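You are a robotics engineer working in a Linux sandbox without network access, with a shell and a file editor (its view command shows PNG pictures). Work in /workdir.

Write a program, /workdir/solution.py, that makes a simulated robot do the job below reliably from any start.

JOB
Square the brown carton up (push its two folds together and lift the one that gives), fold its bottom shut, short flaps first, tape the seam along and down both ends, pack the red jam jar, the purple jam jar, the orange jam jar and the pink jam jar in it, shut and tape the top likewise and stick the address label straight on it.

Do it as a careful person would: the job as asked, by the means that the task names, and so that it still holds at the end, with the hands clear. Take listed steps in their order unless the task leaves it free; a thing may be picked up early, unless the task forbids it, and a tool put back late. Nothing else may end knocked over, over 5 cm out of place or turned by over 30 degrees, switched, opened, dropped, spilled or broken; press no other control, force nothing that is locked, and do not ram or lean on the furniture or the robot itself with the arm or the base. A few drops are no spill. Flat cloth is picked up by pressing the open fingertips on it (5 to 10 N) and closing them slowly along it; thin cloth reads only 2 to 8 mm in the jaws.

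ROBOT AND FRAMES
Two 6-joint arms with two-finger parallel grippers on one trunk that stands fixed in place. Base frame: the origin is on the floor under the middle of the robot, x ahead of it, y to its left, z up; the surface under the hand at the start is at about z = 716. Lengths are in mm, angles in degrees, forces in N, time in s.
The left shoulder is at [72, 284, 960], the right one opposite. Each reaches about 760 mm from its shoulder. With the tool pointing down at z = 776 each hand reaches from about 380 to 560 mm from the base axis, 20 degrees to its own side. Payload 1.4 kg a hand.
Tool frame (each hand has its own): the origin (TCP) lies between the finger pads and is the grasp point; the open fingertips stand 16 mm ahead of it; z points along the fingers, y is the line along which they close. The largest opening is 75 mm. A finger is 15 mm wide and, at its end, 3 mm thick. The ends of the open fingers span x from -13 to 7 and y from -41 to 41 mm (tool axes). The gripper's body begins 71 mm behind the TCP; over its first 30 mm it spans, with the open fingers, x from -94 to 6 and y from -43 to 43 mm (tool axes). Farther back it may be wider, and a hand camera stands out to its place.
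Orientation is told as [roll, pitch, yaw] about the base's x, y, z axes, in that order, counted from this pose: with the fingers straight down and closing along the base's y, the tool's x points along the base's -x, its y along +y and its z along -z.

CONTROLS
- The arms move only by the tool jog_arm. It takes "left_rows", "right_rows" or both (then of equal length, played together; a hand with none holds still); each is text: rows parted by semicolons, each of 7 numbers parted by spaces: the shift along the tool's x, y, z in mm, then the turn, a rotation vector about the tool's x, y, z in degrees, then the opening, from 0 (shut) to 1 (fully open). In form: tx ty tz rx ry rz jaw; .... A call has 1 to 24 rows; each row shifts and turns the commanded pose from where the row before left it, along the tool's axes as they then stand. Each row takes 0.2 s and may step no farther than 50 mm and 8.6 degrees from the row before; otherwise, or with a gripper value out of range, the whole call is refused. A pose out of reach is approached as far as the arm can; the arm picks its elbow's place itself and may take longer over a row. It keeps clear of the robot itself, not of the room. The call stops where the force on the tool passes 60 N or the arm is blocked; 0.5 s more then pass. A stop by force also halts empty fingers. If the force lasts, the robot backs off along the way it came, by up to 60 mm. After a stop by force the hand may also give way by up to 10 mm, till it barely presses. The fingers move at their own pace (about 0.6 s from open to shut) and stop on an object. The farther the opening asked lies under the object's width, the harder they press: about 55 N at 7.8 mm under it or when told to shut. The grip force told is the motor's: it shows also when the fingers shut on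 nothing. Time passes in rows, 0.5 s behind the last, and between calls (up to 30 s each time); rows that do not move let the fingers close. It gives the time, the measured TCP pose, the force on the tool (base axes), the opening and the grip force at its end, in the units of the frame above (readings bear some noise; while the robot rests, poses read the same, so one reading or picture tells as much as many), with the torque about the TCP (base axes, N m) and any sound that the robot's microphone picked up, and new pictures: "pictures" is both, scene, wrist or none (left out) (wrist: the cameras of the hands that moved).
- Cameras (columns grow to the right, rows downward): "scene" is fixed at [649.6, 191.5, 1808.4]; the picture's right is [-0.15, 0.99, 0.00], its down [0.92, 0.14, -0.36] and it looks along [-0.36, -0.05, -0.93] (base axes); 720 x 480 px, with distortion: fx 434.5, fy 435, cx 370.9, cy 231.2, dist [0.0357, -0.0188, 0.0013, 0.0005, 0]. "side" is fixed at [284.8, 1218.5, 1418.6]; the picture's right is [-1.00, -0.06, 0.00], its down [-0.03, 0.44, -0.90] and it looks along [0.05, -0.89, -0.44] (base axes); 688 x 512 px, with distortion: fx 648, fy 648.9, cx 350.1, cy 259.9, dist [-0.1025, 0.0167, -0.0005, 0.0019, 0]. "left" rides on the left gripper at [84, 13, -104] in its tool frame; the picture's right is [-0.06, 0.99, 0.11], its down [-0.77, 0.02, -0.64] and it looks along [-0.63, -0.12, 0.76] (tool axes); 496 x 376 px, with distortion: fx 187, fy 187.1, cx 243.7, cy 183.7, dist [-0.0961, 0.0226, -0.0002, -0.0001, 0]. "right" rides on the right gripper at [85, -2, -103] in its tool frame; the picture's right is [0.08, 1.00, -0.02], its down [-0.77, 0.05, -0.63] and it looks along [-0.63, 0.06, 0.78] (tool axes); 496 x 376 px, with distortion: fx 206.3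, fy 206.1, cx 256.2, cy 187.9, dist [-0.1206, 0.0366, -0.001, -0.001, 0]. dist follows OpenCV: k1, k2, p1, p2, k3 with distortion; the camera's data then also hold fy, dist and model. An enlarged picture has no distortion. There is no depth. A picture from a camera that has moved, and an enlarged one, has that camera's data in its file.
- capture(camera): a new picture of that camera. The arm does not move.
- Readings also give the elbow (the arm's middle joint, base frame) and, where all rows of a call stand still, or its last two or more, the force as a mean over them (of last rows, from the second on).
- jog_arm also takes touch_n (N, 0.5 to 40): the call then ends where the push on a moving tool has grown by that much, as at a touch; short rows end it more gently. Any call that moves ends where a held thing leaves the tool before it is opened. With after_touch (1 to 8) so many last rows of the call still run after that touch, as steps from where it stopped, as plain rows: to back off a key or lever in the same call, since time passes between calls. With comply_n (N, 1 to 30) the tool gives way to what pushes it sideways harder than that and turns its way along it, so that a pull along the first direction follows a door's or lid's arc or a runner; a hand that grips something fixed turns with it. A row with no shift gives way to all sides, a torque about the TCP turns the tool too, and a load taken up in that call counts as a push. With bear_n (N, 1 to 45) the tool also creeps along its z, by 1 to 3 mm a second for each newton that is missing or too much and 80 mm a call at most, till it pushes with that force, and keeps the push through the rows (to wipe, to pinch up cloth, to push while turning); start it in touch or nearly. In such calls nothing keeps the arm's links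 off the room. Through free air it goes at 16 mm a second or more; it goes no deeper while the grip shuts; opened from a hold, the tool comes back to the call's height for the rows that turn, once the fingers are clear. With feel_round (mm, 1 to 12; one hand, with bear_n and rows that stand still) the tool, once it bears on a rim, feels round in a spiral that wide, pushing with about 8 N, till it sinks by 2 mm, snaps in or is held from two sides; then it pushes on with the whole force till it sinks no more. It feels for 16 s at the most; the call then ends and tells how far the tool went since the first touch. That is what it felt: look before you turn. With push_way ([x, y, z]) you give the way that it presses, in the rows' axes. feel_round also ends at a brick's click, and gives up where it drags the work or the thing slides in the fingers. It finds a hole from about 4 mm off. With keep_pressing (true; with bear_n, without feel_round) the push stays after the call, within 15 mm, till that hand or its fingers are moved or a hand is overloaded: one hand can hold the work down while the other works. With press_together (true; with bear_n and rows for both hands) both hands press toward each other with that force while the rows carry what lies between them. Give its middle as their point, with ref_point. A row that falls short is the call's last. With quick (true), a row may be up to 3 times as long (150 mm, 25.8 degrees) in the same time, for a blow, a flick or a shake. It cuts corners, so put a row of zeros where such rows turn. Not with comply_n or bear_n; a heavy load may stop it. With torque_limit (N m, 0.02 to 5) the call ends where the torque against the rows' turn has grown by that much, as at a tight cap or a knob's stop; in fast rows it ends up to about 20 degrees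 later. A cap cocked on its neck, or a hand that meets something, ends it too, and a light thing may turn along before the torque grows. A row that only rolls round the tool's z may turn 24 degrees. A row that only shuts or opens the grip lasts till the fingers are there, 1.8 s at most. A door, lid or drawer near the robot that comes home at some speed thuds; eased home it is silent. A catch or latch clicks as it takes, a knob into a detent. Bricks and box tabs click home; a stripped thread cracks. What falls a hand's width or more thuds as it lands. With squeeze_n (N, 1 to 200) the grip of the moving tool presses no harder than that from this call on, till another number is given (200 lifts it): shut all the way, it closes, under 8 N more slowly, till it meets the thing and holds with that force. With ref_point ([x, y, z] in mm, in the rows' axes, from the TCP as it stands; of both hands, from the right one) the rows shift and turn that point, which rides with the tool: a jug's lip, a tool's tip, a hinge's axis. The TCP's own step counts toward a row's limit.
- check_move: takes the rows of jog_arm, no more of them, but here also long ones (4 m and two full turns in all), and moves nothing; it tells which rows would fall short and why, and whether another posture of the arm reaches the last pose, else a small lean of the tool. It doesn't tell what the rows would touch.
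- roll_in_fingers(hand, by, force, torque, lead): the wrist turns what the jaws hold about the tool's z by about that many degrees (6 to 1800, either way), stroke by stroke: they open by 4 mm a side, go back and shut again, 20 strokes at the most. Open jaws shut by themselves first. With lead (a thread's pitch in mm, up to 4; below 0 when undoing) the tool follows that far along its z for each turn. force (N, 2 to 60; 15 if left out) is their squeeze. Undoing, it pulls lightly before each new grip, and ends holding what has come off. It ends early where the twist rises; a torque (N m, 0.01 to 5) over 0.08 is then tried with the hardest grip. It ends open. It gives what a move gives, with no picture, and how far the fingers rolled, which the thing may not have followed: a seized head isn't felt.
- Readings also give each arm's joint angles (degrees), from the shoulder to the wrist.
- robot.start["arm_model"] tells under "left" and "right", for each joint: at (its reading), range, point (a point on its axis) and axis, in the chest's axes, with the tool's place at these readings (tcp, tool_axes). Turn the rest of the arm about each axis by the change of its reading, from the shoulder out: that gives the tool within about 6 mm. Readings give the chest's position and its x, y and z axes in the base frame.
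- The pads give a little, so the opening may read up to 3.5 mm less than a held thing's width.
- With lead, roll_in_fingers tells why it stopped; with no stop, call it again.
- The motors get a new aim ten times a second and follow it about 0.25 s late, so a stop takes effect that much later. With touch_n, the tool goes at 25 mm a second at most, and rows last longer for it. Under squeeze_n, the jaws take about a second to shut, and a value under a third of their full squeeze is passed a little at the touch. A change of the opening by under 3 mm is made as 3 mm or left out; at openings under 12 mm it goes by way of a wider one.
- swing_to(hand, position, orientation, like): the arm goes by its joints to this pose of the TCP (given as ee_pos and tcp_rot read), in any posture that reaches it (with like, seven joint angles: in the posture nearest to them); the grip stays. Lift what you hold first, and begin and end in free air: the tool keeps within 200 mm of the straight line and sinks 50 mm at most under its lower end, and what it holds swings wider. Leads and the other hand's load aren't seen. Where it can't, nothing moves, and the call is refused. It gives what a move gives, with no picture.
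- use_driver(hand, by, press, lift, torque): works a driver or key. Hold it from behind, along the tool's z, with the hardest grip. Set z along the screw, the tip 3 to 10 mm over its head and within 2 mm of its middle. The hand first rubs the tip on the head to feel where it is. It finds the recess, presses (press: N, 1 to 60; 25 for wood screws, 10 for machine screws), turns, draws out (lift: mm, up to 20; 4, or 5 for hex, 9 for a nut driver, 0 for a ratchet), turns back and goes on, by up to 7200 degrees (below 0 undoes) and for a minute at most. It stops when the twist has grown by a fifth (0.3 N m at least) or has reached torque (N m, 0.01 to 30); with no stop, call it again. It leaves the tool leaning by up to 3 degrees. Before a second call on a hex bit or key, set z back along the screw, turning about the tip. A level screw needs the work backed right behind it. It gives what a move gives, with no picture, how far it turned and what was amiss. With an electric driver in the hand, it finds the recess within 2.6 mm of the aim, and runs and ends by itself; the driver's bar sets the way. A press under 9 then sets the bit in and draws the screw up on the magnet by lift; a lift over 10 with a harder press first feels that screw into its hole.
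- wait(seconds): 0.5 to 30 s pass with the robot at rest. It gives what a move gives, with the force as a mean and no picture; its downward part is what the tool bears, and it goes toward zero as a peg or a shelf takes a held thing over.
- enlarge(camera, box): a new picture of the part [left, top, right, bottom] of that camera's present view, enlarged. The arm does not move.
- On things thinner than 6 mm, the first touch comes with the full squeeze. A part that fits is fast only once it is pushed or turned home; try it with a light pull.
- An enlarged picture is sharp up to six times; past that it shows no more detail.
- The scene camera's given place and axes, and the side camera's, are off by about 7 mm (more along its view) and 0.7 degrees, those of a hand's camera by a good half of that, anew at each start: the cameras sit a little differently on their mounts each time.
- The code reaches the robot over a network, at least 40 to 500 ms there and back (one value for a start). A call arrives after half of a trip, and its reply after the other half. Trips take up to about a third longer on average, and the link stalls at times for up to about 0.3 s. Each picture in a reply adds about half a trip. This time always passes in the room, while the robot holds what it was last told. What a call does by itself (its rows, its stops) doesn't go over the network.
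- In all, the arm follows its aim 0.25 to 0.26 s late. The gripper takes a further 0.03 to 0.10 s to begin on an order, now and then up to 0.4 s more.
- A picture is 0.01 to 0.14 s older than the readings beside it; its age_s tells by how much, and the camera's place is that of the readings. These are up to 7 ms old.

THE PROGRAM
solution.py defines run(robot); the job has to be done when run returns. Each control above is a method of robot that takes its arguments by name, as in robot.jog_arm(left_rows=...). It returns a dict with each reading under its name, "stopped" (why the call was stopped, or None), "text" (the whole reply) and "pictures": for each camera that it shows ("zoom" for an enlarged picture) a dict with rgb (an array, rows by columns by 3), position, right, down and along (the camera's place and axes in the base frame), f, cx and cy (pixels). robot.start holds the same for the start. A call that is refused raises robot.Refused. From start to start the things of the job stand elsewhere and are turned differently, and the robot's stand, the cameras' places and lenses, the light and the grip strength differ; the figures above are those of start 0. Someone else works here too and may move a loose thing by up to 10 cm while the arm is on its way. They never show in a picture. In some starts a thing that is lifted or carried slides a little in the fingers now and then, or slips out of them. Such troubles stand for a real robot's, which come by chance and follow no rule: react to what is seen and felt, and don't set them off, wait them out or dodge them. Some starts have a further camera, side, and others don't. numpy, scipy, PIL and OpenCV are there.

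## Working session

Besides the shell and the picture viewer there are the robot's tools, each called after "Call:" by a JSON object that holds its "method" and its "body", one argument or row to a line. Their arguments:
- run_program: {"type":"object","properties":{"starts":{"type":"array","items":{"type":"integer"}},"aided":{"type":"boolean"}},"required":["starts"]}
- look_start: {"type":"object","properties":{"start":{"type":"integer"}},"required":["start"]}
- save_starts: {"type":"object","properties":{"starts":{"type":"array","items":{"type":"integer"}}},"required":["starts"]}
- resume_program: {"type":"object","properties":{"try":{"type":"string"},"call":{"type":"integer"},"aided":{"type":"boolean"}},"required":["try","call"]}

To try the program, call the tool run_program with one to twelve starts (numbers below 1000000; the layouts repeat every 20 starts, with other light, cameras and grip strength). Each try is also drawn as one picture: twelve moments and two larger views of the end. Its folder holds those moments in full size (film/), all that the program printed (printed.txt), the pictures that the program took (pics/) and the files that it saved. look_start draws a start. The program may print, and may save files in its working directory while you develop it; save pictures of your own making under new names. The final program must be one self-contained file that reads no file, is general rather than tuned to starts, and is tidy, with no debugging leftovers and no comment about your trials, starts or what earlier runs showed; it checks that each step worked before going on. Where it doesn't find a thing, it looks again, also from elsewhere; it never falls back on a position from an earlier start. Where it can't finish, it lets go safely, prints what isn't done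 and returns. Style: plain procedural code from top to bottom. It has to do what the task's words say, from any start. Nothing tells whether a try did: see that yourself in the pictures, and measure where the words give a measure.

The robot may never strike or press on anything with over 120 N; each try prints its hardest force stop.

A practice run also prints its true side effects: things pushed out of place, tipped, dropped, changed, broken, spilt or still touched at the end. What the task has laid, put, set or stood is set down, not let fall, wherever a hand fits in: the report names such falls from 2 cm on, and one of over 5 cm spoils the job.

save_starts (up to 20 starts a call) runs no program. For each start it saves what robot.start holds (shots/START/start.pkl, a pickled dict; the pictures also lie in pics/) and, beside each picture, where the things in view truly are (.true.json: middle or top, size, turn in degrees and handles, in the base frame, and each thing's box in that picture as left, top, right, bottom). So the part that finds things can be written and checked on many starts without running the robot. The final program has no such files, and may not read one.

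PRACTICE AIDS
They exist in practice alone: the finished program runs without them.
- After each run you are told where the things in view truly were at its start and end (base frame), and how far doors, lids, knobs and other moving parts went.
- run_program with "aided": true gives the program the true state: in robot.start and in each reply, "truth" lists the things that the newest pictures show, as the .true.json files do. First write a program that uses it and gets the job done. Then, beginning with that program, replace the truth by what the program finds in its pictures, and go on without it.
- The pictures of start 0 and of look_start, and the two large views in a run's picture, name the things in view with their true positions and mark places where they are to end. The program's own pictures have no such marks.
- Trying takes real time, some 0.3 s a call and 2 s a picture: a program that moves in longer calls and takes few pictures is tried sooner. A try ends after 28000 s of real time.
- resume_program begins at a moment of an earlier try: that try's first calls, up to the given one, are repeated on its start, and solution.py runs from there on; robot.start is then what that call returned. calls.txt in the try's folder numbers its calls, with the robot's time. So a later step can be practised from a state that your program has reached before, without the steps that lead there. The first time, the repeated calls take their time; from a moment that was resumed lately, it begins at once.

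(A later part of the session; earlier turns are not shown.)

```bash
cd /workdir && cat src/g_fold.py src/h_tape.py
```

```text
# ---------------------------------------------------------------- standing the carton up

# A standing carton's frame lies at its middle, with x along the seam, away from the robot. The flaps that are up count as the top ones.
ON_FLAPS, ON_BOTTOM, HALF_BULK = HALF_HIGH + FLAP, HALF_HIGH + CARD / 2, vec(104, 79, 125)


def resting(middle, turned, skew, below, above):
    """The numbers of a carton with its middle at a place."""
    numbers = np.r_[0, 0, 0, turned, skew, np.full(4, below), above]
    numbers[PLACE] = middle - carton_slabs(numbers)[0][:4].mean(axis=0)
    return numbers


def carton_frame():
    return carton_slabs(S["carton"])[0][:4].mean(axis=0), about(2, S["carton"][YAW])


def see_standing(robot, free=HANDS, flaps=4.0):
    skew = 12 if S["carton"][BOTTOM][0] < 45 else 1
    see_carton(robot, np.r_[20, 20, 0, 10, 0, 0, skew, np.zeros(4), np.full(4, flaps)], free, free)
    return carton_frame()


def watch_carton(robot, hands=HANDS):
    swing(robot, **{hand: watching(hand, carton_frame()[0]) for hand in hands})


def flap_pinch(hand, end, slant, jaw, askew=0.0, skew=90.0):
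    """A hand's fingers astride the upright short flap at the far (1) or the near (-1) end, slanting in from the hand's side."""
    side, A = (1 if hand == "left" else -1), about(2, 90 - skew)
    point = end * HALF_LONG * X + side * 15 * A[:, 1] + 102 * UP
    return [hold(hand, point, A @ about(1, askew) @ lean(-side * Y, slant, side * Y), jaw, at=0 * X)]


SLANTS = (52, 60, 44, 68, 36)


def uprighting(hand):
    """The frames through which the carton goes from lying to standing, told by the short wall that a hand holds."""
    wall, W, _ = (part[3 if hand == "left" else 1] for part in carton_slabs(S["carton"]))
    B = np.column_stack([W[:, 2], -W[:, 0], -W[:, 1]])
    goal, E = lying(S["spot"] - (0, 0, 10), ON_FLAPS)
    frames = [(wall + HALF_LONG * B[:, 0], B)]
    for part in np.linspace(0, 1, 13):
        A = from_rotvec(rotvec(E @ B.T) * part) @ B
        middle = wall + (goal - HALF_LONG * E[:, 0] - wall) * part + HALF_LONG * A[:, 0]
        middle[2] = S["table"] + np.interp(part, (0, 0.5, 1), (8, 25, 16)) + np.abs(A[2]) @ HALF_BULK
        frames.append((middle, A))
    return frames + [(middle - 14 * UP, A)]


def stand_up(robot):
    """Takes the squared carton by a bottom flap and stands it on its top flaps."""
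    def merit(option):
        hand, slant, askew = option
        holds = [moved(frame, flap_pinch(hand, -1, slant, 0.8, askew))[0] for frame in uprighting(hand)[::2]]
        return min(ease(holds), 20) - askew / 3

    hand, slant, askew = max([(hand, slant, askew) for hand in HANDS[::-1] for slant in SLANTS for askew in range(0, 30, 5)], key=merit)
    log("pinch", hand, slant, askew, round(merit((hand, slant, askew)) + askew / 3))  #DEV
    around, pinch = (flap_pinch(hand, -1, slant, jaw, askew) for jaw in (0.8, 0.0))
    swing(robot, **{other(hand): aside(other(hand))})
    approach(robot, uprighting(hand)[0], shifted(around, 0, 70), lambda robot: see_lying(robot) and uprighting(hand)[0])
    frames = uprighting(hand)
    work(robot, frames[0], shifted(around, 0, 70), around)
    grip(robot, **{hand: 0.0})
    peek(robot, "pinched")  #DEV
    if opening(hand) < 1.0:
        raise Trouble("the flap was missed")
    work(robot, ROOM, *[moved(frame, pinch) for frame in frames[1:]], step=15)
    peek(robot, "stood")  #DEV
    grip(robot, **{hand: 0.8})
    work(robot, frames[-1], shifted(around, 30 * UP, 45))
    side = 1 if hand == "left" else -1
    note_carton(resting(lying(S["spot"], ON_FLAPS)[0], (S["spot"][2] - 10 - 12 * side, 90, 0), 90 - 12 * side, 0, -15 * vec(1 + side, 0, 1 - side, 0)))


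def set_right(robot):
    """Takes the open carton by both short flaps and stands it square on the spot where it is worked on."""
    for _ in range(4):
        watch_carton(robot)
        frame, skew = see_standing(robot), S["carton"][SKEW]
        goal = lying(S["spot"], frame[0][2] - S["table"])
        if norm(frame[0] - goal[0]) < 14 and abs(S["carton"][YAW] - S["spot"][2]) < 4 and abs(skew - 90) < 3:
            return
        grasps = [(hand, end, easiest(SLANTS, lambda slant: [moved(at, flap_pinch(hand, end, slant, 0.8, 0, skew)) for at in (frame, goal)]))
                  for hand, end in zip(HANDS, (1, -1))]

        def pinches(jaw, skew):
            return sum((flap_pinch(*grasp, jaw, 0, skew) for grasp in grasps), [])

        frame = approach(robot, frame, shifted(pinches(0.8, skew), 35 * UP, 45), see_standing)
        work(robot, frame, pinches(0.8, skew))
        grip(robot, 0.0, 0.0)
        peek(robot, "both")  #DEV
        work(robot, ROOM, moved(frame, shifted(pinches(0.0, skew), 10 * UP)), moved(goal, shifted(pinches(0.0, 90 - 0.8 * (skew - 90)), 10 * UP)),
             moved(goal, shifted(pinches(0.0, 90), 10 * UP) + pinches(0.0, 90)), degrees=4)
        peek(robot, "trued")  #DEV
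        grip(robot, 0.6, 0.6)
        work(robot, goal, shifted(pinches(0.6, 90), 35 * UP, 45))
        note_carton(resting(goal[0], (S["spot"][2], 90, 0), 90, S["carton"][BOTTOM][0], S["carton"][TOP]))
    raise Trouble("the carton does not stand square")


# ---------------------------------------------------------------- folding

def flap_push(hand, hinge, out, angle, radius, R, force, jaw=0.0, at=FINGERTIP):
    """A finger on the outside of a flap that is folded in by an angle, with the downward part of its force."""
    point = hinge + (UP * cos(angle) - out * sin(angle)) * radius + (out * cos(angle) + UP * sin(angle)) * 3 + UP * 4 * sin(angle)
    return hold(hand, point, R, jaw, -UP * force * max(sin(angle), 0), at)


def level_part(angle, force):
    """The level part of the force that folds a flap."""
    return force * min(angle / 12, 1) * cos(angle)


def far_folder(angle, force):
    """The open left hand with one finger on the far short flap; its other finger comes down on the near one."""
    return flap_push("left", vec(HALF_LONG, 20, 44.4), X, angle, 62, lean(-Y, 28, Y), force, 1.0, vec(0, 40, 16))


def far_bender(angle, jaw, force=0.0, off=0.0):
    """The left hand's fingers astride the far short flap, turning with it."""
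    A = about(1, -angle)
    return hold("left", vec(HALF_LONG, 20, 44.4) + 58 * A[:, 2], A @ lean(-Y, 28, Y), jaw, -UP * force, vec(0, off, 16))


def near_folder(angle, force):
    return flap_push("right", vec(-HALF_LONG, -12, 44.4), -X, angle, np.interp(angle, (35, 90), (68, 48)), lean(vec(1, 0.4, 0), 45, -Y), force)


def left_folder(angle, force):
    return flap_push("left", vec(0, HALF_SHORT, HALF_HIGH), Y, angle, np.interp(angle, (35, 90), (67, 54)), lean(-Y, 38, -X), force)


def right_folder(angle, force):
    return flap_push("right", vec(0, -HALF_SHORT, HALF_HIGH), -Y, angle, np.interp(angle, (20, 90), (62, 46)), lean(vec(0.47, 1, 0), 42, -X), force)


def seam_holder(angle, force, x=30.0, radius=76.0):
    """The right hand's fingers on the edge of the right long flap; when it is shut, they lie across the seam."""
    way = vec(0.21, 1, 0)
    one = flap_push("right", vec(x, -HALF_SHORT, HALF_HIGH), -Y, angle, radius, lean(way, 48, way), 0, 0.0, vec(-10, 0, 7))
    return [(*one[:4], force * vec(0, cos(angle), -sin(angle)), one[5])]


def sink(robot, hand, height, most):
    """Presses the fingertips down to a height, with no more than so many newtons."""
    for _ in range(4):
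        point, down = fingertip(hand), -felt(hand)[2]
        if point[2] < height + 3 or down > most - 2:
            return
        move(robot, **{hand: tip(hand, vec(*point[:2], max(height, point[2] - 12)), pose(hand)[1], None, -UP * min(down + 1, most - 4))})


def as_held(hand, frame):
    """The hold with which a hand now presses down."""
    return moved((-frame[0] @ frame[1], frame[1].T), [hold(hand, fingertip(hand), pose(hand)[1], None, felt(hand) * UP)])[0]


def fold_short_flaps(robot):
    """Holds the far short flap while the near one is folded, then folds it too. The open left hand is left holding both down."""
    ready = [far_bender(0, 0.7)] + shifted([near_folder(0, 0)], -30 * X)
    frame = approach(robot, carton_frame(), shifted(ready, 55 * UP), see_standing)
    work(robot, frame, shifted(ready, 40 * UP), ready)
    grip(robot, 0.0)
    if opening("left") < 1.0:
        raise Trouble("the flap was missed")
    work(robot, frame, *[opposed(far_bender(0, 0.0, 7), near_folder(angle, 5), level_part(angle, 5)) for angle in sweep(0, 96, 4)])
    sink(robot, "right", frame[0][2] + 42, 12)
    peek(robot, "near")  #DEV
    work(robot, frame, [far_bender(angle, 0.0, 5) for angle in sweep(0, 42)], degrees=4)
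    peek(robot, "bent")  #DEV
    work(robot, frame, [far_bender(42, jaw, 2, 37 * jaw) for jaw in (0.0, 0.1, 0.2, 0.3, 0.4, 0.5)],
         [far_bender(42, 0.5, 2, 18)[:2] + far_folder(42, 4)[2:3] + (jaw, -3 * UP, vec(0, 37 * jaw, 16)) for jaw in np.linspace(0.5, 1, 6)],
         *[opposed(far_folder(angle, 5), near_folder(96, 5), level_part(angle, 3)) for angle in sweep(46, 94, 4)])
    sink(robot, "left", frame[0][2] + 44, 14)
    peek(robot, "far")  #DEV
    work(robot, frame, shifted([near_folder(90, 0)], vec(-15, 0, 40)), shifted([near_folder(90, 0)], vec(-55, 0, 110)), step=15)
    sink(robot, "left", frame[0][2] + 40, 22)
    S["carton"][TOP][1::2] = 94
    peek(robot, "short", ("scene", "left", "right"))  #DEV


def fold_long_flaps(robot):
    """Folds the long flaps over the short ones; the right hand is left holding the seam shut."""
    flare = min(S["carton"][TOP][2], 0)
    frame = see_standing(robot, ("right",))
    holding = as_held("left", frame)
    reach(robot, frame, shifted([right_folder(flare, 0)], vec(0, -35, 55)))
    work(robot, frame, shifted([right_folder(flare, 0)], -30 * Y))
    work(robot, frame, *[opposed(holding, right_folder(angle, 6), min((angle - flare) / 2, 5.5) * cos(angle)) for angle in sweep(flare, 45, 4)])
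    peek(robot, "right")  #DEV
    leaving = [hold("left", point, holding[2], 1.0) for point in (vec(0, 35, 100), vec(0, 70, 165))]
    leaving += shifted([left_folder(0, 0)], vec(0, 35, 60)) + shifted([left_folder(0, 0)], 30 * Y)
    work(robot, frame, leaving, [right_folder(angle, 7) for angle in (50, 60, 78, 88)], step=15)
    peek(robot, "out")  #DEV
    work(robot, frame, *[opposed(left_folder(angle, 7), right_folder(88, 11), level_part(angle, 6)) for angle in sweep(0, 92, 4)],
         [left_folder(92, 11), right_folder(90, 9)])
    S["carton"][TOP] = 90
    robot.wait(seconds=6)
    frame = see_standing(robot, ())
    work(robot, frame, *[shifted([right_folder(angle, 0)], UP * (90 - angle) / 3) for angle in (75, 60, 45)])
    S["things"].pop("carton")
    reach(robot, frame, shifted(seam_holder(48, 0), 12 * UP))
    work(robot, frame, *[seam_holder(angle, (angle - 45) / 8) for angle in sweep(50, 90)], seam_holder(90, 16))
    work(robot, frame, [left_folder(90, 0)], shifted([left_folder(90, 0)], vec(0, 60, 70)), step=15)
    note_carton(S["carton"])
    peek(robot, "held", ("scene", "left", "right"))  #DEV


# ---------------------------------------------------------------- the tape gun

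def gun_grasp(for_taping, jaw):
    """The left hand on the gun's handle. For taping it has to sit the other way round, for which the gun must lie across the arm's way."""
    point, R = (vec(-44, -17, -3), lean(X, 8, X)) if for_taping else (vec(-44, -17, 5), lean(X, 3, -X))
    return [hold("left", point, R, jaw, at=0 * X)]


def gun_in_hand(for_taping):
    """The gun's frame in the tool's axes, as a grasp should leave it."""
    _, point, R, *_ = gun_grasp(for_taping, 0.0)[0]
    return -point @ R, R.T


def see_gun(robot):
    S["gun"] = search(robot, "tape gun", find_gun, "left")
    S["things"]["gun"] = gun_boxes(S["gun"])
    return lying(S["gun"], GUN_HEIGHT)


def slide_gun(robot, by):
    """Slides the gun under a fingertip on its hub, for places where the robot's beam is in the way of a grasp."""
    def finger(along=0.0, down=0.0, onward=0.0):
        middle, A = lying(S["gun"], GUN_HEIGHT)
        point = middle + A @ HUB + 26 * UP + by * along - 12 * unit(by)
        return [hold("left", point, outward("left", point), 0.0, unit(by) * onward - UP * down)]

    reach(robot, ROOM, shifted(finger(), 70 * UP))
    see_gun(robot)
    work(robot, ROOM, shifted(finger(), 30 * UP), finger(), finger(0, 20), finger(0, 20, 12), finger(1, 20, 12), finger(1, 15), finger(1),
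         shifted(finger(1), 70 * UP), step=9)
    peek_gun(robot, "slid")  #DEV
    see_gun(robot)


def short_of_room(place):
    """How much farther out than at a place the gun has to lie for the hand to get round its handle."""
    return next((out for out in range(0, 100, 5) if ease(moved(lying(place + out * X, GUN_HEIGHT), gun_grasp(False, 1.0)), S["things"]) > 8), 0)


def take_gun(robot, for_taping):
    if not for_taping and short_of_room(S["gun"]):
        slide_gun(robot, (short_of_room(S["gun"]) + 15) * X)
    around = gun_grasp(for_taping, 1.0)
    frame = approach(robot, lying(S["gun"], GUN_HEIGHT), shifted(around, 75 * UP), see_gun)
    work(robot, frame, shifted(around, 50 * UP), around)
    grip(robot, 0.0)
    if not 12 < opening("left") < 32:
        raise Trouble("the tape gun was missed")
    S["in hand"] = origin, A = gun_in_hand(for_taping)
    S["things"].pop("gun")
    S["load"]["left"] = np.column_stack([origin + GUN_BALLS[:, :3] @ A.T, GUN_BALLS[:, 3]]), 4 * UP, origin + A @ vec(16, -15, 0)
    work(robot, frame, shifted(gun_grasp(for_taping, 0.0), 40 * UP))
    peek_gun(robot, "taken")  #DEV


def lay_gun(robot, for_taping, place):
    frame = lying(place, GUN_HEIGHT)
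    reach(robot, frame, shifted(gun_grasp(for_taping, 0.0), 40 * UP), step=22)
    work(robot, frame, gun_grasp(for_taping, 0.0), step=8)
    S["load"]["left"] = EMPTY
    work(robot, frame, gun_grasp(for_taping, 0.0))
    grip(robot, 0.8)
    work(robot, frame, shifted(gun_grasp(for_taping, 0.8), 75 * UP))
    S["gun"], S["things"]["gun"] = place, gun_boxes(place)
    peek_gun(robot, "laid")  #DEV


def roller_hold(x, z, slant, push=0 * X, y=0.0):
    """The gun with its roller at a place over the seam, its nose slanting down and back."""
    origin, A = S["in hand"]
    nose, back = -vec(cos(slant), 0, sin(slant)), vec(-sin(slant), 0, cos(slant))
    return [hold("left", vec(x, y, z), np.column_stack([nose, back, np.cross(nose, back)]) @ A.T, 0.0, vec(*push), origin + A @ (ROLLER - 2.5 * Y))]


def tape_seam(robot):
    """Rolls the tape up the near wall, along the seam and down the far wall, and cuts it there."""
    frame = carton_frame()
    reach(robot, frame, roller_hold(-60, 100, 78, y=170), step=25)
    work(robot, frame, roller_hold(-100, 90, 82, y=60), roller_hold(-130, 80, 82), step=15)
    peek_gun(robot, "near", frame)  #DEV
    work(robot, frame, roller_hold(-130, 5, 82), roller_hold(-115.5, 5, 82, (5, 0, 0)), step=8)
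    peek_gun(robot, "press", frame)  #DEV
    work(robot, frame, roller_hold(-115.5, 40, 82, (5, 0, 0.5)), roller_hold(-115.5, 50, 82, (3, 0, 0.5)), roller_hold(-112, 64, 82, (0.5, 0, 0.5)),
         roller_hold(-95, 64, 82, (0.5, 0, 0)), roller_hold(-92, 62, 82, (0.5, 0, -6)), roller_hold(-20, 62, 76, (0.5, 0, -6)), step=6)
    peek_gun(robot, "half", frame)  #DEV
    beside = seam_holder(90, 0, 0, 21)
    work(robot, frame, seam_holder(90, 0), shifted(seam_holder(90, 0) + beside, 15 * UP), beside, seam_holder(90, 14, 0, 21), step=8)
    work(robot, frame, *[roller_hold(x, 62, slant, (0.5, 0, -6)) for x, slant in ((30, 65), (70, 48), (100, 32))], step=10, degrees=3)
    peek_gun(robot, "along", frame)  #DEV
    work(robot, frame, roller_hold(115, 62, 30, (0.5, 0, -2)), roller_hold(128, 58, 30, (0.5, 0, 0)), roller_hold(128, 38, 30),
         roller_hold(115.5, 35, 32, (-6, 0, -0.5)), roller_hold(115.5, -3, 32, (-6, 0, -0.5)), step=8)
    peek_gun(robot, "wall", frame)  #DEV
    S["heard"].clear()
    work(robot, frame, roller_hold(115.5, -3, 54, (-6, 0, -0.5)), step=8, degrees=3)
    peek_gun(robot, "cut", frame)  #DEV
    work(robot, frame, roller_hold(115.5, 5, 50), roller_hold(140, 10, 45), roller_hold(140, 100, 45), step=8)
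    work(robot, frame, beside, shifted(beside, vec(0, -50, 70)))
    work(robot, frame, roller_hold(20, 150, 60, y=170), step=25)
    peek(robot, "taped", ("scene", "right"))  #DEV


# ---------------------------------------------------------------- turning the carton over

def wall_clamp(part, squeeze, out=0.0):
    """Fingertips on both long walls, at a part of the quarter turn that the carton makes between them."""
    left, right = about(1, 85 * part - 30) @ lean(-Y, 47, -X), about(1, 58 * part - 66) @ lean(Y, 45, -X)
    bearing = 0.45 * UP * (squeeze > 0)
    return opposed(hold("left", (78.5 + out) * Y, left, 0.0, bearing), hold("right", -(78.5 + out) * Y, right, 0.0, bearing), squeeze)


def quarter_turn(robot, middle, yaw, height):
    """Clamps the carton a little short of its middle of mass, lifts it so that its far end swings down, and sets it down on that."""
    frame = middle + about(2, yaw) @ vec(-25, 0, 8), about(2, yaw)
    low, A = lying(S["spot"] - (0, 0, 12), height + 21)
    high = vec(*low[:2], S["table"] + 195) - 40 * A[:, 0]
    reach(robot, frame, shifted(wall_clamp(0, 0, 40), 120 * UP))
    work(robot, frame, wall_clamp(0, 0, 30), wall_clamp(0, 0), wall_clamp(0, 7), step=10)
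    peek(robot, "clamped")  #DEV
    work(robot, ROOM, moved((vec(*frame[0][:2], high[2]), frame[1]), wall_clamp(0.1, 7)),
         *[moved((high, A), wall_clamp(part, 7)) for part in np.linspace(0.1, 1, 12)], degrees=5)
    peek(robot, "turned")  #DEV
    work(robot, (low, A), wall_clamp(1, 7), step=8)
    work(robot, (low, A), wall_clamp(1, 0), shifted(wall_clamp(1, 0, 30), 8 * UP), shifted(wall_clamp(0.7, 0, 40), 150 * UP))


def tumbled(quarters, place):
    """The numbers of the carton with its taped bottom up, facing away from the robot, or down."""
    turned = ((place[2], -90, 0), (place[2] + 90, 0, -90), (place[2], 90, 0))[quarters]
    return resting(lying(place, (ON_FLAPS, HALF_LONG + CARD / 2, ON_BOTTOM)[quarters])[0], turned, 90, 90, np.zeros(4))


def turn_over(robot):
    quarters = 0
    note_carton(tumbled(0, (*carton_frame()[0][:2], S["carton"][YAW])))
    for _ in range(5):
        watch_carton(robot)
        see_carton(robot, np.r_[20, 20, 0, 10, np.zeros(7), np.full(4, 3)], HANDS)
        if quarters == 2:
            return
        middle = carton_frame()[0] + 12 * carton_axes(S["carton"])[:, 1]
        quarter_turn(robot, middle, S["carton"][YAW] - 90 * quarters, (103.5, 62)[quarters])
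        quarters += 1
        note_carton(tumbled(quarters, S["spot"]))


# ---------------------------------------------------------------- where to work

def work_spot():
    """Where on the table the standing carton can be folded, taped and turned over."""
    S["in hand"] = gun_in_hand(True)
    stages = [[far_bender(0, 0.7)], shifted([near_folder(0, 0)], -30 * X), shifted([left_folder(0, 0)], 30 * Y), shifted([right_folder(0, 0)], -30 * Y),
              [left_folder(92, 11), right_folder(88, 9)], seam_holder(90, 16), seam_holder(90, 14, 0, 21)]
    stages += [roller_hold(*at) for at in ((-130, 80, 82), (-125, 5, 82), (-20, 62, 76), (128, 62, 30), (128, -3, 32), (115, -3, 54))]
    stages = [moved((height * UP, np.eye(3)), stage) for height in (ON_FLAPS, ON_BOTTOM) for stage in stages]
    bulk = grid(np.linspace(-104, 104, 5), np.linspace(-79, 79, 4), (0, 60, 170), [10])
    places = grid(np.arange(380, 480, 10), np.arange(-130, 170, 10), np.arange(16, 50, 4))
    return best_place(places, bulk, stages, ("carton",), norm((places - (425, -40, 28)) * (1, 0.4, 3)) / 10)


def gun_park():
    """Where the gun can lie across the left arm's way, clear of the work."""
    bulk = np.vstack([GUN_BALLS + (0, 0, GUN_HEIGHT, 0), [(*point, 0) for point in (HUB, ROLLER, vec(-10, -15, 0))]])
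    stages = [shifted(gun_grasp(for_taping, 0.8), height * UP) for for_taping in (False, True) for height in (GUN_HEIGHT, 100)]
    places = grid(np.arange(200, 620, 16), np.arange(100, 640, 16), np.r_[-132:-30:8, 40:140:8])
    return best_place(places, bulk, stages, ("gun",), norm(places - S["gun"]) / 40)
```

```bash
cd /workdir && cat dev/devlib2.py dev/d2.py dev/d3.py dev/rs dev/l dev/tr.py dev/v.py dev/ed.py dev/dr dev/dry2.py
```

```text
import pickle, os, json, time, zlib
from PIL import Image
DEV = {"n": 0, "t0": time.time(), "draw": False, "keep": True, "k": 0, "truth": []}
np.set_printoptions(precision=1, suppress=True, linewidth=200)


def log(*a):
    with open("log.txt", "a") as fh:
        print("[%d]" % DEV["n"], *a, file=fh)


class Counting:
    def __init__(self, robot):
        self._r = robot
        self.start = robot.start
        self.Refused = robot.Refused

    def __getattr__(self, name):
        f = getattr(self._r, name)

        def g(**k):
            if name == "jog_arm" and "sent" in S: save_state()
            r = f(**k)
            DEV["n"] += 1
            if "truth" in r:
                DEV["truth"] = r["truth"]
            for line in r["text"].split("\n"):
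                if name in ("jog_arm", "wait") and not line.startswith(("left_", "right_", "clock", "chest", "left joints", "right joints", "stops so")):
                    log("   >>", line[:200])
            return r
        return g


def save_state():
    os.makedirs("state", exist_ok=True)
    s = dict(S)
    s["reading"] = {k: v for k, v in S["reading"].items() if k not in ("pictures", "truth")}
    if "scene" in s:
        s["scene"] = {k: v for k, v in s["scene"].items() if k != "hues"}
        s["scene"]["rgb"] = s["scene"]["rgb"][:, :, :0]
    pickle.dump(s, open("state/%d.pkl" % DEV["n"], "wb"))


def after_call(reply):
    with open("moves.pkl", "ab") as fh:
        pickle.dump((DEV["n"], reply["clock"], {h: (S["sent"][h], motor_angles(h), S["aim"][h], DEV["tracks"].get(h)) for h in HANDS}, DEV["truth"]), fh)
    save_state()


def begin(robot, resume=None):
    robot = Counting(robot)
    if resume:
        n = max(k for k in (int(f[:-4]) for f in os.listdir("/workdir/runs/%s/state" % resume[0])) if k <= resume[1])
        S.update(pickle.load(open("/workdir/runs/%s/state/%d.pkl" % (resume[0], n), "rb")))
        DEV["n"] = resume[1]
    DEV["truth"] = robot.start.get("truth", [])
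    return robot


def keep_view(view):
    view["n"], view["truth"] = DEV["n"], DEV["truth"]
    if DEV["keep"]:
        os.makedirs("views", exist_ok=True)
        v = dict(view, rgb=cv2.imencode(".jpg", view["rgb"], [cv2.IMWRITE_JPEG_QUALITY, 97, cv2.IMWRITE_JPEG_SAMPLING_FACTOR, cv2.IMWRITE_JPEG_SAMPLING_FACTOR_444])[1], truth=DEV["truth"])
        pickle.dump(v, open("views/%03d_%s.pkl" % (DEV["n"], view["camera"]), "wb"))


def load_view(path):
    v = pickle.load(open(path, "rb"))
    v["rgb"] = cv2.imdecode(v["rgb"], 1)
    return develop(v)


def draw_fit(views, slabs, marks):
    if not DEV["draw"]:
        return
    os.makedirs("my", exist_ok=True)
    for view, (which, local, normal, pixels) in zip(views, marks):
        im = view["rgb"].copy()
        for m, A, h in zip(*slabs):
            ring = np.vstack([np.linspace(a, b, 8) for a, b in (((1, 1, 0), (1, -1, 0)), ((1, -1, 0), (-1, -1, 0)), ((-1, -1, 0), (-1, 1, 0)), ((-1, 1, 0), (1, 1, 0)))])
            uv = project(view, m + (ring * h) @ A.T)
            if np.isfinite(uv).all():
                cv2.polylines(im, [(uv * 8).astype(np.int32)], False, (255, 255, 255), 1, cv2.LINE_AA, 3)
        for p, e in zip(pixels, misfit(view, slabs, (which, local, normal, pixels))):
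            if np.isfinite(p).all():
                cv2.circle(im, tuple(int(round(x)) for x in p), 2, (0, 255, 0) if abs(e) < 2.5 else (255, 0, 255), -1)
        Image.fromarray(im).save("my/%03d_%s.jpg" % (view["n"], view["camera"]), quality=85)


def check_tracks(tracks):
    DEV["tracks"] = {h: t[:, :6].astype(np.float32) for h, t in tracks.items()}
    B = {h: balls(h, tracks[h][:, 6:12], tracks[h][-1, 12]) if h in tracks else balls(h, S["aim"][h][:6], S["aim"][h][6]) for h in HANDS}
    for h, t in tracks.items():
        if DEV.get("lean" + h, 0) > DEV.get("tell lean", 7): log("   ~lean", h[0], DEV["lean" + h])
        DEV["lean" + h] = 0
        m = margin(t[1:, :6])
        if m.min() <= 0:
            log("   !! LIMIT", h, m.argmin(), "/", len(t), t[1 + m.argmin(), 6:12])
        g = box_gap(B[h], *beam(h))
        if g.min() < 1:
            log("   !! BEAM", h, g.argmin(), "/", len(t), round(g.min()))
    g = balls_gap(B["left"], B["right"])
    if g.min() < 5:
        log("   !! ARMS", g.argmin(), "/", len(g), round(g.min()))


def truth(name):
    for t in DEV["truth"]:
        if t["name"] == name:
            return t


def fm(v, d=0):
    return "(" + ",".join("%.*f" % (d, x + 0.0) for x in v) + ")"


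PARTS = ['brown carton'] + ['brown carton %s wall' % w for w in ('right', 'back', 'left')] + ['brown carton %s %s flap' % (w, e) for e in ('bottom', 'top') for w in ('front', 'right', 'back', 'left')]


def true_carton(T=None, guess=None):
    """Carton numbers from the truth (missing flaps keep the guess)."""
    T = {t["name"]: t for t in (DEV["truth"] if T is None else T)}
    x = np.array(S["carton"] if guess is None else guess, float)
    for i, n in enumerate(PARTS):
        if n in T and "now" in T[n]:
            if i > 3: x[3 + i] = T[n]["now"]
            else: x[SKEW] = 180 - T[n]["now"] if i == 2 else T[n]["now"]
    k = [i for i, n in enumerate(PARTS) if n in T]
    if len(k) < 4: return x * np.nan
    x[:6] = least_squares(lambda y: (carton_slabs(np.r_[y, x[6:]])[0][k] - [T[PARTS[i]]["centre"] for i in k]).ravel().tolist() + [y[5] * .05], x[:6]).x
    return x


def best_true(numbers):
    """The truth, told in the same labels as the given numbers."""
    T = {}
    for t in DEV.get("truths", []): T.update({k["name"]: k for k in t})
    k = [i for i, n in enumerate(PARTS) if n in T]
    if len(k) < 4: return None
    P = np.array([T[PARTS[i]]["centre"] for i in k], float)
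    ang = np.array([T[n].get("now", 0.0) if n in T else np.nan for n in PARTS], float)
    sk = np.nanmean([ang[1], 180 - ang[2], ang[3]]) if np.isfinite(ang[1:4]).any() else numbers[SKEW]
    best = None
    for walls, swap, skew in (((0, 1, 2, 3), 0, sk), ((2, 3, 0, 1), 0, sk), ((0, 3, 2, 1), 1, 180 - sk), ((2, 1, 0, 3), 1, 180 - sk)):
        src = list(walls) + [4 + 4 * swap + w for w in walls] + [8 - 4 * swap + w for w in walls]
        x = np.r_[numbers[:6], skew, np.nan_to_num(ang[src[4:]])]
        mine = [src.index(i) for i in k]
        r = least_squares(lambda y: np.r_[(carton_slabs(np.r_[y, x[6:]])[0][mine] - P).ravel(), (y[5] - numbers[5]) * (30 if abs(numbers[4]) > 60 else .05)], x[:6])
        c = norm(carton_slabs(x)[0][mine] - P).mean() + 3 * np.sqrt(r.cost / len(k))
        if best is None or c < best[0]: best = c, np.r_[r.x, skew, ang[src[4:]]]
    return best[1]


def brief(x):
    return fm(x[:3]) + " y%.0f t%.0f r%.0f sk%.0f " % tuple(x[3:7]) + fm(x[7:11]) + fm(x[11:])


def tell_carton(views, numbers, doubt, cover, shares):
    DEV["truths"] = [v["truth"] for v in views]
    t = best_true(numbers)
    with open("fits.pkl", "ab") as fh:
        pickle.dump(([(v["n"], v["camera"]) for v in views], S["carton"].copy(), doubt, numbers, t), fh)
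    log("see", len(views), brief(numbers), fm(shares, 2), "sd%.1f" % np.sqrt(cover[0, 0] + cover[1, 1]), "" if t is None else "ERR " + brief(numbers - t))


def hands():
    return " ".join("%s%s F%s g%.0f" % (h[0].upper(), fm(fingertip(h) - UP * S["table"]), fm(felt(h)), opening(h)) for h in HANDS)


def peek(robot, tag, cams=("scene",)):
    if not DEV.get("peek", True) or "truth" not in robot.start:
        return log("@", tag, hands())
    DEV["truths"] = [look(robot, c, *((carton_slabs(S["carton"])[0].mean(axis=0), 300) if c == "scene" else ()))["truth"] for c in cams]
    t = best_true(S["carton"])
    log("@", tag, "" if t is None else brief(t), hands())


def leaned(hand, n):
    DEV["lean" + hand] = max(DEV.get("lean" + hand, 0), n)


def peek_gun(robot, tag, frame=None):
    o = []
    if DEV.get("peek", True) and "truth" in robot.start:
        look(robot, "left")
        t = truth("red tape gun")
        if t: o = ["gun", fm(t["centre"]), "y%.0f t%.0f" % (t["yaw"], t["tilt"])]
        if t and len(S["load"]["left"][0]):
            p, R = pose("left"); o += ["in hand", fm(S["in hand"][1].T @ (R.T @ (t["centre"] - p) - S["in hand"][0]))]
    if frame is not None:
        at = S["in hand"][0] + S["in hand"][1] @ (ROLLER - 2.5 * Y)
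        o += ["roller", fm((fingertip("left", at) - frame[0]) @ frame[1]), "F", fm(felt("left", at) @ frame[1]), "R", fm((fingertip("right") - frame[0]) @ frame[1])]
    log("@", tag, *o, "g%.1f" % opening("left"), S["heard"][-4:])


def part2(robot):
    S["spot"], m = work_spot()
    log("spot", fm(S["spot"]), round(m))
    stand_up(robot)
    set_right(robot)


def part3(robot):
    S["things"]["zone"] = [(*lying(S["spot"] - (0, 0, 6), 100), vec(125, 100, 100))]
    S["park"], m = gun_park()
    S["things"].pop("zone")
    take_gun(robot, False)
    lay_gun(robot, False, S["park"])


def part4(robot):
    fold_short_flaps(robot)
    fold_long_flaps(robot)


def part5(robot):
    take_gun(robot, True)
    tape_seam(robot)
    lay_gun(robot, True, S["park"])


def run(robot):
    robot = begin(robot); wake(robot)
    try:
        get_to_know_arms(robot)
        take_stock(robot)
        note_carton(S["carton"])
        square_up(robot)
        for part in (part2, part3, part4, part5):
            log("=====", part.__name__)
            part(robot)
    except Trouble as t:
        log("TROUBLE", t)
    print("calls", DEV["n"], "real", round(time.time() - DEV["t0"]))
#!/bin/bash
# usage: rs RUN/START CALL "statements"
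cd /workdir
python3 - "$@" <<'P'
import sys
r,c,st=sys.argv[1:4]
body="\n".join("        "+l for l in st.split("\n"))
open('/tmp/drv.py','w').write(f'''

def run(robot):
    robot = begin(robot, ({r.replace("/","_start")!r}, {c}))
    try:
{body}
    except Trouble as t:
        log("TROUBLE", t)
    print("calls", DEV["n"], "real", round(time.time() - DEV["t0"]))
''')
P
./mk dev/d2.py /tmp/drv.py
#!/bin/bash
# usage: l run from starts...
r=$1; f=$2; shift; shift
for s in "$@"; do echo "== $s"; awk -v f=$f '{n=substr($1,2)+0} n>=f' /workdir/runs/${r}_start$s/log.txt | grep -v -E "sight|calib|lid " | cut -c1-230 | sed 's/ t-\?0 r-\?0//g; s/-0\([,) ]\)/0\1/g; s/nan/_/g; s/ t90 r-\?0//'; done
# usage: tr.py run/start from to : hands per call in the carton's frame of the first call
exec(open('/workdir/dev/off.py').read())
r=sys.argv[1]; state(r,int(sys.argv[2])); o,A=carton_frame(); last=None
for n in range(int(sys.argv[2]),int(sys.argv[3])+1):
    if state(r,n)!=n: continue
    s=[]
    for h in HANDS:
        p,R=forward(h,S['aim'][h][:6]); s+=[h[0],fm((fingertip(h)-o)@A),'aim',fm((p+R@FINGERTIP-o)@A),'F',fm(felt(h)@A)]
    if s!=last: print(n,*s)
    last=s
# usage: v.py cols width run:call[,call...] ...   (montage of kept views -> out/a.png)
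import sys,glob,pickle,cv2
from PIL import Image,ImageDraw
cols,w=int(sys.argv[1]),int(sys.argv[2]); ims=[]
for a in sys.argv[3:]:
    r,cs=a.split(':'); r=r.replace('/','_start')
    for c in cs.split(','):
        for f in glob.glob('/workdir/runs/%s/views/%03d_*'%(r,int(c))):
            i=Image.fromarray(cv2.imdecode(pickle.load(open(f,'rb'))['rgb'],1)); i=i.resize((w,int(i.height*w/i.width)),Image.LANCZOS)
            ImageDraw.Draw(i).text((3,3),r+' '+c,fill=(255,255,0)); ims.append(i)
rows=[ims[k:k+cols] for k in range(0,len(ims),cols)]; hs=[max(i.height for i in r) for r in rows]
M=Image.new('RGB',(w*cols,sum(hs)))
for j,r in enumerate(rows):
    for k,i in enumerate(r): M.paste(i,(k*w,sum(hs[:j])))
M.save('/workdir/out/a.png')
import glob
def F(k): return glob.glob('/workdir/src/%s_*.py'%k)[0] if len(k)==1 else '/workdir/'+k
def rep(k,a,b,n=1):
    s=open(F(k)).read(); assert s.count(a)>=1 and (n==0 or s.count(a)==n),(k,a,s.count(a)); open(F(k),'w').write(s.replace(a,b))
def fn(k,name,text):
    "replace (or delete) a top-level function"
    import re
    s=open(F(k)).read(); m=re.search(r'^def %s\(.*?(?=^\S|\Z)'%name,s,re.S|re.M); assert m,name
    tail=s[m.end():]; body=text.strip('\n')
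    open(F(k),'w').write((s[:m.start()]+(body+'\n\n\n' if body else '')+tail).rstrip('\n')+'\n')
#!/bin/bash
cd /workdir
(python3 dev/dry2.py "$(cat $1)" "range(0,10)" > /tmp/o1 2>&1 &  python3 dev/dry2.py "$(cat $1)" "range(10,20)" > /tmp/o2 2>&1; wait); cat /tmp/o1 /tmp/o2 | cut -c1-${2:-400}
exec(open('/workdir/dev/off.py').read())
def setup(s):
    R=Fake(s); S.clear(); S.update(pickle.load(open(f'/workdir/out/lay{s}.pkl','rb'))); S['load']={h:EMPTY for h in HANDS}; S['reading']=R.r
    S['sent']={h:motor_angles(h) for h in HANDS}; [take_aim(h,0) for h in HANDS]; note_carton(S['carton']); DEV['n']=0
    return Counting(R)
see_carton=lambda robot,*a,**k: note_carton(S['carton'])
peek=lambda *a:None
after_call=lambda r:None
exec(open('/workdir/dev/d2.py').read())
see_gun=lambda robot: lying(S['gun'],GUN_HEIGHT)
peek_gun=peek
_op=opening
opening=lambda h: max(_op(h),20)
LOG=[]
log=lambda *a: LOG.append('[%d]'%DEV['n']+' '.join(map(str,a)).strip())
def show(place,holds,height=0):
    W=waypoints(lying(vec(*place),height),holds); Q={h:state_of(h,w[0]) for h,w in W.items()}; B={h:balls(h,q[:6],q[6]) for h,q in Q.items()}
    o=[]
    for h in B: 
        g=box_gap(B[h][:,None],*BEAM); o+=[h[0],fm(Q[h][:6]),'beam %.0f:%d'%(g.min(),g.argmin())]
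    if len(B)==2:
        g=norm(B['left'][:,None,:3]-B['right'][None,:,:3])-B['left'][:,None,3]-B['right'][None,:,3]; o+=['arms %.0f'%g.min(),np.array(np.unravel_index(g.argmin(),g.shape))]
    print(place,*o)
if __name__=='__main__':
  for s in eval(sys.argv[2]) if len(sys.argv)>2 else range(20):
    robot=setup(s); LOG.clear(); t=time.time()
    try: exec(sys.argv[1])
    except Trouble as e:
        import traceback; LOG.append('TROUBLE %s %s'%(e,[(f.name,f.lineno) for f in traceback.extract_tb(e.__traceback__)[2:-1]]))
    print(s,'%.0fs'%(time.time()-t),*LOG)
```

```bash
cd /workdir && cat dev/steps.py | head -220; cat dev/off.py
```

```text
def tip(hand, point, R, jaw=None, push=None, at=(0, 0, 16)):
    """A waypoint that puts a point of the hand at a place, pushing with a force. The tool leans off R if the reach needs it."""
    at = vec(*at)

    def lack(A):
        q, margin = joints(hand, point - A @ at, A)
        return np.sum(np.maximum(np.maximum(LIMITS[:, 0] + SPARE - q, q - LIMITS[:, 1] + 5), 0) ** 2) + min(margin, 0) ** 2

    for _ in range(40):
        now = lack(R)
        if now < 0.5:
            break
        R = turn([now - lack(turn(e, 0.1) @ R) for e in np.eye(3)], 1.5) @ R
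    p = point - R @ at
    return (p, R, jaw) if push is None else (*pushing(hand, p, R, push, at), jaw)


SPARE = vec(5, 5, 25, 5, 5, 5)


def lean(way, angle, x):
    return axes(unit(way) * sin(angle) - UP * cos(angle), x=x)


PARK = {"left": (vec(330, 380, 980), lean(vec(1, 0, 0), 15, vec(-1, 0, 0))), "right": (vec(330, -380, 980), lean(vec(1, 0, 0), 15, vec(-1, 0, 0)))}


def stand_up(robot):
    c, B = true_box('bottom')
    at, G = vec(-101.75, -22, 104), axes(vec(0, sin(60), -cos(60)), x=vec(0, -1, 0))
    p, R = c + B @ at, B @ G
    swing(robot, right=(p - R[:, 2] * 110 - B[:, 0] * 60, R, 0.9))
    move(robot, right=[(p - R[:, 2] * 90,), (p,)], step=15)
    grip(robot, right=0)
    bshow('pinched')
    goal, E = vec(446, -38, S['table'] + 124), turn(UP, 16)
    spin = rotvec(E @ B.T)
    way = []
    for k in np.linspace(0, 1, 15):
        A = from_rotvec(spin * k) @ B
        m = c + (goal - c) * k
        m[2] = S['table'] + np.interp(k, [0, 0.7, 1], [4, 4, 14]) + np.abs(A[2]) @ vec(104, 79, 125)
        way.append((m + A @ at, A @ G))
    move(robot, right=way, step=15)
    bshow('turned')
    p, R = goal + E @ at, E @ G
    move(robot, right=(p + UP * 3,), step=8)
    bshow('down')
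    grip(robot, right=0.6)
    move(robot, right=tip('right', p - R[:, 2] * 50 + UP * 20, R), step=15)
    bshow('free')


def flap_point(hinge, out, angle, radius):
    return hinge + (UP * cos(angle) - out * sin(angle)) * radius + facing(out, angle) * 3 + UP * 4


def facing(out, angle):
    return out * cos(angle) + UP * sin(angle)


def sweep(first, last):
    return np.linspace(first, last, 2 + int(abs(last - first) / 8))


def opposed(left, right, squeeze):
    """Waypoints for two fingers (point, axes, opening, downward force, place on the hand) that squeeze along one line."""
    line = unit((right[0] - left[0]) * (1, 1, 0)) * squeeze
    return [tip(h, point, R, jaw, s * line - UP * down, *at) for h, s, (point, R, jaw, down, *at) in zip(HANDS, (1, -1), (left, right))]


def both(robot, pairs, **options):
    return move(robot, left=[p[0] for p in pairs], right=[p[1] for p in pairs], **options)


def sink(robot, hand, height, most):
    """Presses the fingertips down to a height, with no more than so many newtons. Gives the force that it took."""
    for _ in range(4):
        p, R = pose(hand)
        point, down = p + 16 * R[:, 2], -felt(hand)[2]
        if point[2] < height + 3 or down > most - 2:
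            break
        move(robot, **{hand: tip(hand, vec(*point[:2], max(height, point[2] - 12)), R, push=-UP * min(down + 1, most - 4))})
    return -felt(hand)[2]


def true_up(robot, c, B, skew):
    a, b, _ = B.T
    across = b * sin(skew) + a * cos(skew)
    RL, RR = lean(-b, 28, b), lean(turn(UP, 22) @ a, 45, -b)
    outer = (0, 40 * np.sign(RL[:, 1] @ a), 16)
    far, near = c + a * 104 + across * 35 + UP * 100, c - a * 104 - across * 40 + UP * 100
    at = lambda out, up=0: opposed((far + a * out + UP * up, RL, 1.0, 0, outer), (near - a * out + UP * up, RR, 0.0, 0), 0)
    swing(robot, *at(35, 55))
    both(robot, [at(35), at(-32)], step=12)
    bshow('squeezed')
    both(robot, [at(25), at(35, 55)], step=12)
    bshow('trued')


def fold_short(robot, end, c, B):
    a, b, _ = B.T
    RL, RR = lean(-b, 28, b), lean(turn(UP, 22) @ a, 45, -b)
    outer = (0, 40 * np.sign(RL[:, 1] @ a), 16)
    far, near = c + B @ vec(101.75, 20, 44.4), c + B @ vec(-101.75, -12, 44.4)

    def at(k, f, out=0, up=0):
        lead = min(k * 1.25, 98)
        return opposed((flap_point(far, a, k, 62) + a * out + UP * up, RL, 1.0, f * sin(k), outer),
                       (flap_point(near, -a, lead, 58) - a * out + UP * up, RR, 0.0, f * sin(lead)), f * cos(k))
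    swing(robot, *at(0, 0, 40, 50))
    both(robot, [at(0, 0, 40)] + [at(k, min(k / 8, 4)) for k in sweep(0, 40)], step=12)
    bshow('short', end)
    both(robot, [at(k, min(k / 8, 4)) for k in sweep(40, 96)], step=12)
    bshow('short', end)
    sink(robot, 'right', c[2] + 42, 12)
    sink(robot, 'left', c[2] + 44, 18)
    move(robot, right=[at(90, 0, 20, 40)[1], at(90, 0, 60, 110)[1]])
    sink(robot, 'left', c[2] + 38, 22)
    bshow('one hand', end)
    assert truth('brown carton right %s flap' % end)['now'] > 75


def fold_long(robot, end, c, B, flare):
    a, b, _ = B.T
    p, R = pose('left')
    hold = p + 16 * R[:, 2]
    down = -felt('left')[2]
    RL, RR = lean(-b, 38, -a), lean(turn(UP, -25) @ b, 38, -a)
    left = lambda k, f, off=0: (flap_point(c + B @ vec(0, 76.75, 48.2), b, k, 54) + off, RL, 0.0, f * sin(k))
    right = lambda k, f, off=0: (flap_point(c + B @ vec(0, -76.75, 48.2), -b, k, 56) + off, RR, 0.0, f * sin(k))
    swing(robot, right=tip('right', *right(flare, 0, -b * 35 + UP * 55)[:3]))
    move(robot, right=tip('right', *right(flare, 0, -b * 30)[:3]))
    ks = [(k, np.clip((k - flare) / 6, 0, 5)) for k in sweep(flare, 45)]
    both(robot, [opposed((hold, R, 1.0, down), right(k, f), f * cos(k)) for k, f in ks], step=12)
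    bshow('right', end)
    assert truth('brown carton back %s flap' % end)['now'] > 30
    out = [(c + B @ vec(0, 35, 100), R, 1.0, 0), (c + B @ vec(0, 70, 165), R, 1.0, 0), left(0, 0, b * 35 + UP * 60), left(0, 0, b * 30)]
    both(robot, [opposed(o, right(k, 7), 0) for o, k in zip(out, (50, 60, 78, 88))], step=15)
    robot.capture(camera='scene'); bshow('out', end)
    both(robot, [opposed(left(k, min(k / 5, 7)), right(88, 9), min(k / 5, 5) * cos(k)) for k in sweep(0, 92)], step=12)
    bshow('left', end)
    w = turn(UP, 78) @ a
    RH = lean(w, 48, w)
    span = lambda k, f, off=0: tip('right', flap_point(c + B @ vec(30, -76.75, 48.2), -b, k, 76) + off, RH, 0.0, -f * facing(-b, k), (-10, 0, 7))
    move(robot, *opposed(left(92, 11), right(90, 7), 0))
    robot.wait(seconds=6)
    move(robot, right=[tip('right', *right(k, 0, UP * (90 - k) / 3)[:3]) for k in (75, 60, 45)], step=12)
    swing(robot, right=span(48, 0, UP * 12))
    robot.capture(camera='scene')
    c, B = true_box(end)
    snap(robot, 'edge', 'right')
    move(robot, right=[span(k, (k - 45) / 8) for k in sweep(50, 90)] + [span(90, 16)], step=12)
    snap(robot, 'hold', 'right')
    bshow('straddle', end)
    move(robot, left=tip('left', *left(90, 0, UP * 70 + b * 60)[:3]))
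    bshow('held', end)
    assert truth('brown carton front %s flap' % end)['now'] > 75


ROLLER = vec(141.5, -50.5, 0)


def true_gun():
    t = truth('red tape gun')
    return vec(*t['centre']) - UP * 5, turn(UP, t['yaw'])


def turn_gun(robot, spot, yaw):
    g, G = vec(457, 305, 750), turn(UP, -5)
    at, A = vec(-66, -17, -2), axes(vec(sin(10), 0, -cos(10)), x=vec(-1, 0, 0))
    swing(robot, left=(g + G @ at + UP * 80, G @ A, 0.7))
    move(robot, left=(g + G @ at,), step=15)
    grip(robot, left=0)
    E = turn(UP, yaw)
    p = vec(*spot, g[2]) + E @ at
    move(robot, left=[(g + G @ at + UP * 30,), (p + UP * 30, E @ A), (p,)], step=12, degrees=6)
    grip(robot, left=0.7)
    move(robot, left=(p + UP * 80,))


def take_gun(robot):
    robot.capture(camera='left')
    g, G = true_gun()
    at, A = vec(-44, -17, -3), axes(vec(sin(8), 0, -cos(8)), x=vec(1, 0, 0))
    swing(robot, left=(g + G @ at + UP * 80, G @ A, 0.7))
    move(robot, left=(g + G @ at,), step=15)
    grip(robot, left=0)
    S['roller'], S['Rg'], S['rest'] = A.T @ (ROLLER - at), A, S['aim']['left']
    move(robot, left=(g + G @ at + UP * 240,), step=20)


def gun_at(roller, t, beta, push=(0, 0, 0)):
    gx, gy = -UP * sin(beta) - t * cos(beta), UP * cos(beta) - t * sin(beta)
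    R = np.column_stack([gx, gy, np.cross(gx, gy)]) @ S['Rg']
    return pushing('left', *pushing('left', roller - R @ S['roller'], R, UP * 4, (60, 0, 0)), vec(*push), S['roller'])


def quarter_turn(robot, pivot, az, height, goal, jaw, tell):
    """Takes the carton between the hands by its long walls and gives it a quarter turn."""
    def at(middle, az, part, out, squeeze, up=0):
        a, b, _ = turn(UP, az).T
        RL, RR = turn(b, 85 * part - 30) @ lean(-b, 47, -a), turn(b, 58 * part - 66) @ lean(b, 45, -a)
        return opposed((middle + b * (78.5 + out) + UP * up, RL, jaw, -0.45 * (squeeze > 0)),
                       (middle - b * (78.5 + out) + UP * up + tell('err'), RR, 0.0, -0.45 * (squeeze > 0)), squeeze)
    swing(robot, *at(pivot, az, 0, 40, 0, 120))
    both(robot, [at(pivot, az, 0, 30, 0), at(pivot, az, 0, 0, 0), at(pivot, az, 0, 0, 7)], step=10)
    tell('clamped')
    ahead = turn(UP, goal[2])[:, 0] * 40
    high = vec(*goal[:2], S['table'] + 195) - ahead
    both(robot, [at(vec(*pivot[:2], high[2]), az, 0.1, 0, 7), at(high, goal[2], 0.1, 0, 7)], step=12)
    tell('lifted')
    both(robot, [at(high, goal[2], k, 0, 7) for k in np.linspace(0.1, 1, 12)], step=12, degrees=5)
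    tell('turned')
    low = vec(*goal[:2], S['table'] + height - 4)
    both(robot, [at(low, goal[2], 1, 0, 7)], step=8)
    tell('down')
    both(robot, [at(low, goal[2], 1, 0, 0), at(low, goal[2], 1, 30, 0, 8), at(low, goal[2], 0.7, 40, 0, 150)], step=12)
    tell('free')
import glob,sys,os
for _f in sorted(glob.glob('/workdir/src/[a-y]_*.py'))+['/workdir/dev/devlib2.py']: exec(compile(open(_f).read(),_f,'exec'))
os.makedirs('/tmp/w',exist_ok=True); os.chdir('/tmp/w'); os.system('rm -rf /tmp/w/my /tmp/w/log.txt /tmp/w/moves.pkl')
def read_pose(h): return vec(*S['reading'][h+'_ee_pos']),Rotation.from_euler('xyz',S['reading'][h+'_tcp_rot'],degrees=True).as_matrix()@DOWN_POSE
def loads(f):
    with open(f,'rb') as fh:
        while True:
            try: yield pickle.load(fh)
            except EOFError: return
class Fake:
    Refused=Exception
    def __init__(s,n):
        s.start=pickle.load(open('/workdir/shots/%d/start.pkl'%n,'rb')); s.r=dict(s.start); S['reading']=s.r; s.p={h:read_pose(h) for h in HANDS}
    def capture(s,camera):
        pic=dict(s.start['pictures'][camera])
        if camera in HANDS:
            k=S['reading']; S['reading']=s.start; p0,R0=read_pose(camera); S['reading']=k; p,R=s.p[camera]; D=R@R0.T
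            pic['position']=p+D@(pic['position']-p0)
            for k in ('right','down','along'): pic[k]=D@pic[k]
        return dict(s.r,pictures={camera:pic})
    def enlarge(s,camera,box): return dict(s.r,pictures={'zoom':s.start['pictures'][camera]})
    def wait(s,seconds): s.r['clock']+=seconds; return dict(s.r)
    def jog_arm(s,**k):
        for h in HANDS:
            if h+'_rows' not in k: continue
            rows=np.array([r.split() for r in k[h+'_rows'].split(';')],float); assert len(rows)<=24 and norm(rows[:,:3]).max()<=50 and norm(rows[:,3:6]).max()<=8.6,rows
            p,R=s.p[h]
            for r in rows: p,R=p+R@r[:3],R@from_rotvec(r[3:6])
            s.p[h]=p,R; s.r[h+'_ee_pos']=list(p); s.r[h+'_tcp_rot']=list(Rotation.from_matrix(R@DOWN_POSE).as_euler('xyz',degrees=True)); s.r[h+'_finger_gap']=75*r[6]
        s.r['clock']+=len(rows)*.2+.8; s.r['text']='clock'
        return dict(s.r)
def state(r,n=10**6):
    r=r.replace('/','_start'); k=max(k for k in (int(f[:-4]) for f in os.listdir(f'/workdir/runs/{r}/state')) if k<=n)
    S.clear(); S.update(pickle.load(open(f'/workdir/runs/{r}/state/{k}.pkl','rb'))); return k
def pair(a,b):
    g=norm(a[:,None,:3]-b[None,:,:3])-a[:,None,3]-b[None,:,3]; return '%.0f%s'%(g.min(),fm(np.unravel_index(g.argmin(),g.shape)))
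def onto(a,slabs):
    g=np.array([box_gap(a[:,None],*s) for s in zip(*slabs)]); return ' '.join('s%d:%.0f(b%d)'%(k,x.min(),x.argmin()) for k,x in enumerate(g) if x.min()<15)
```

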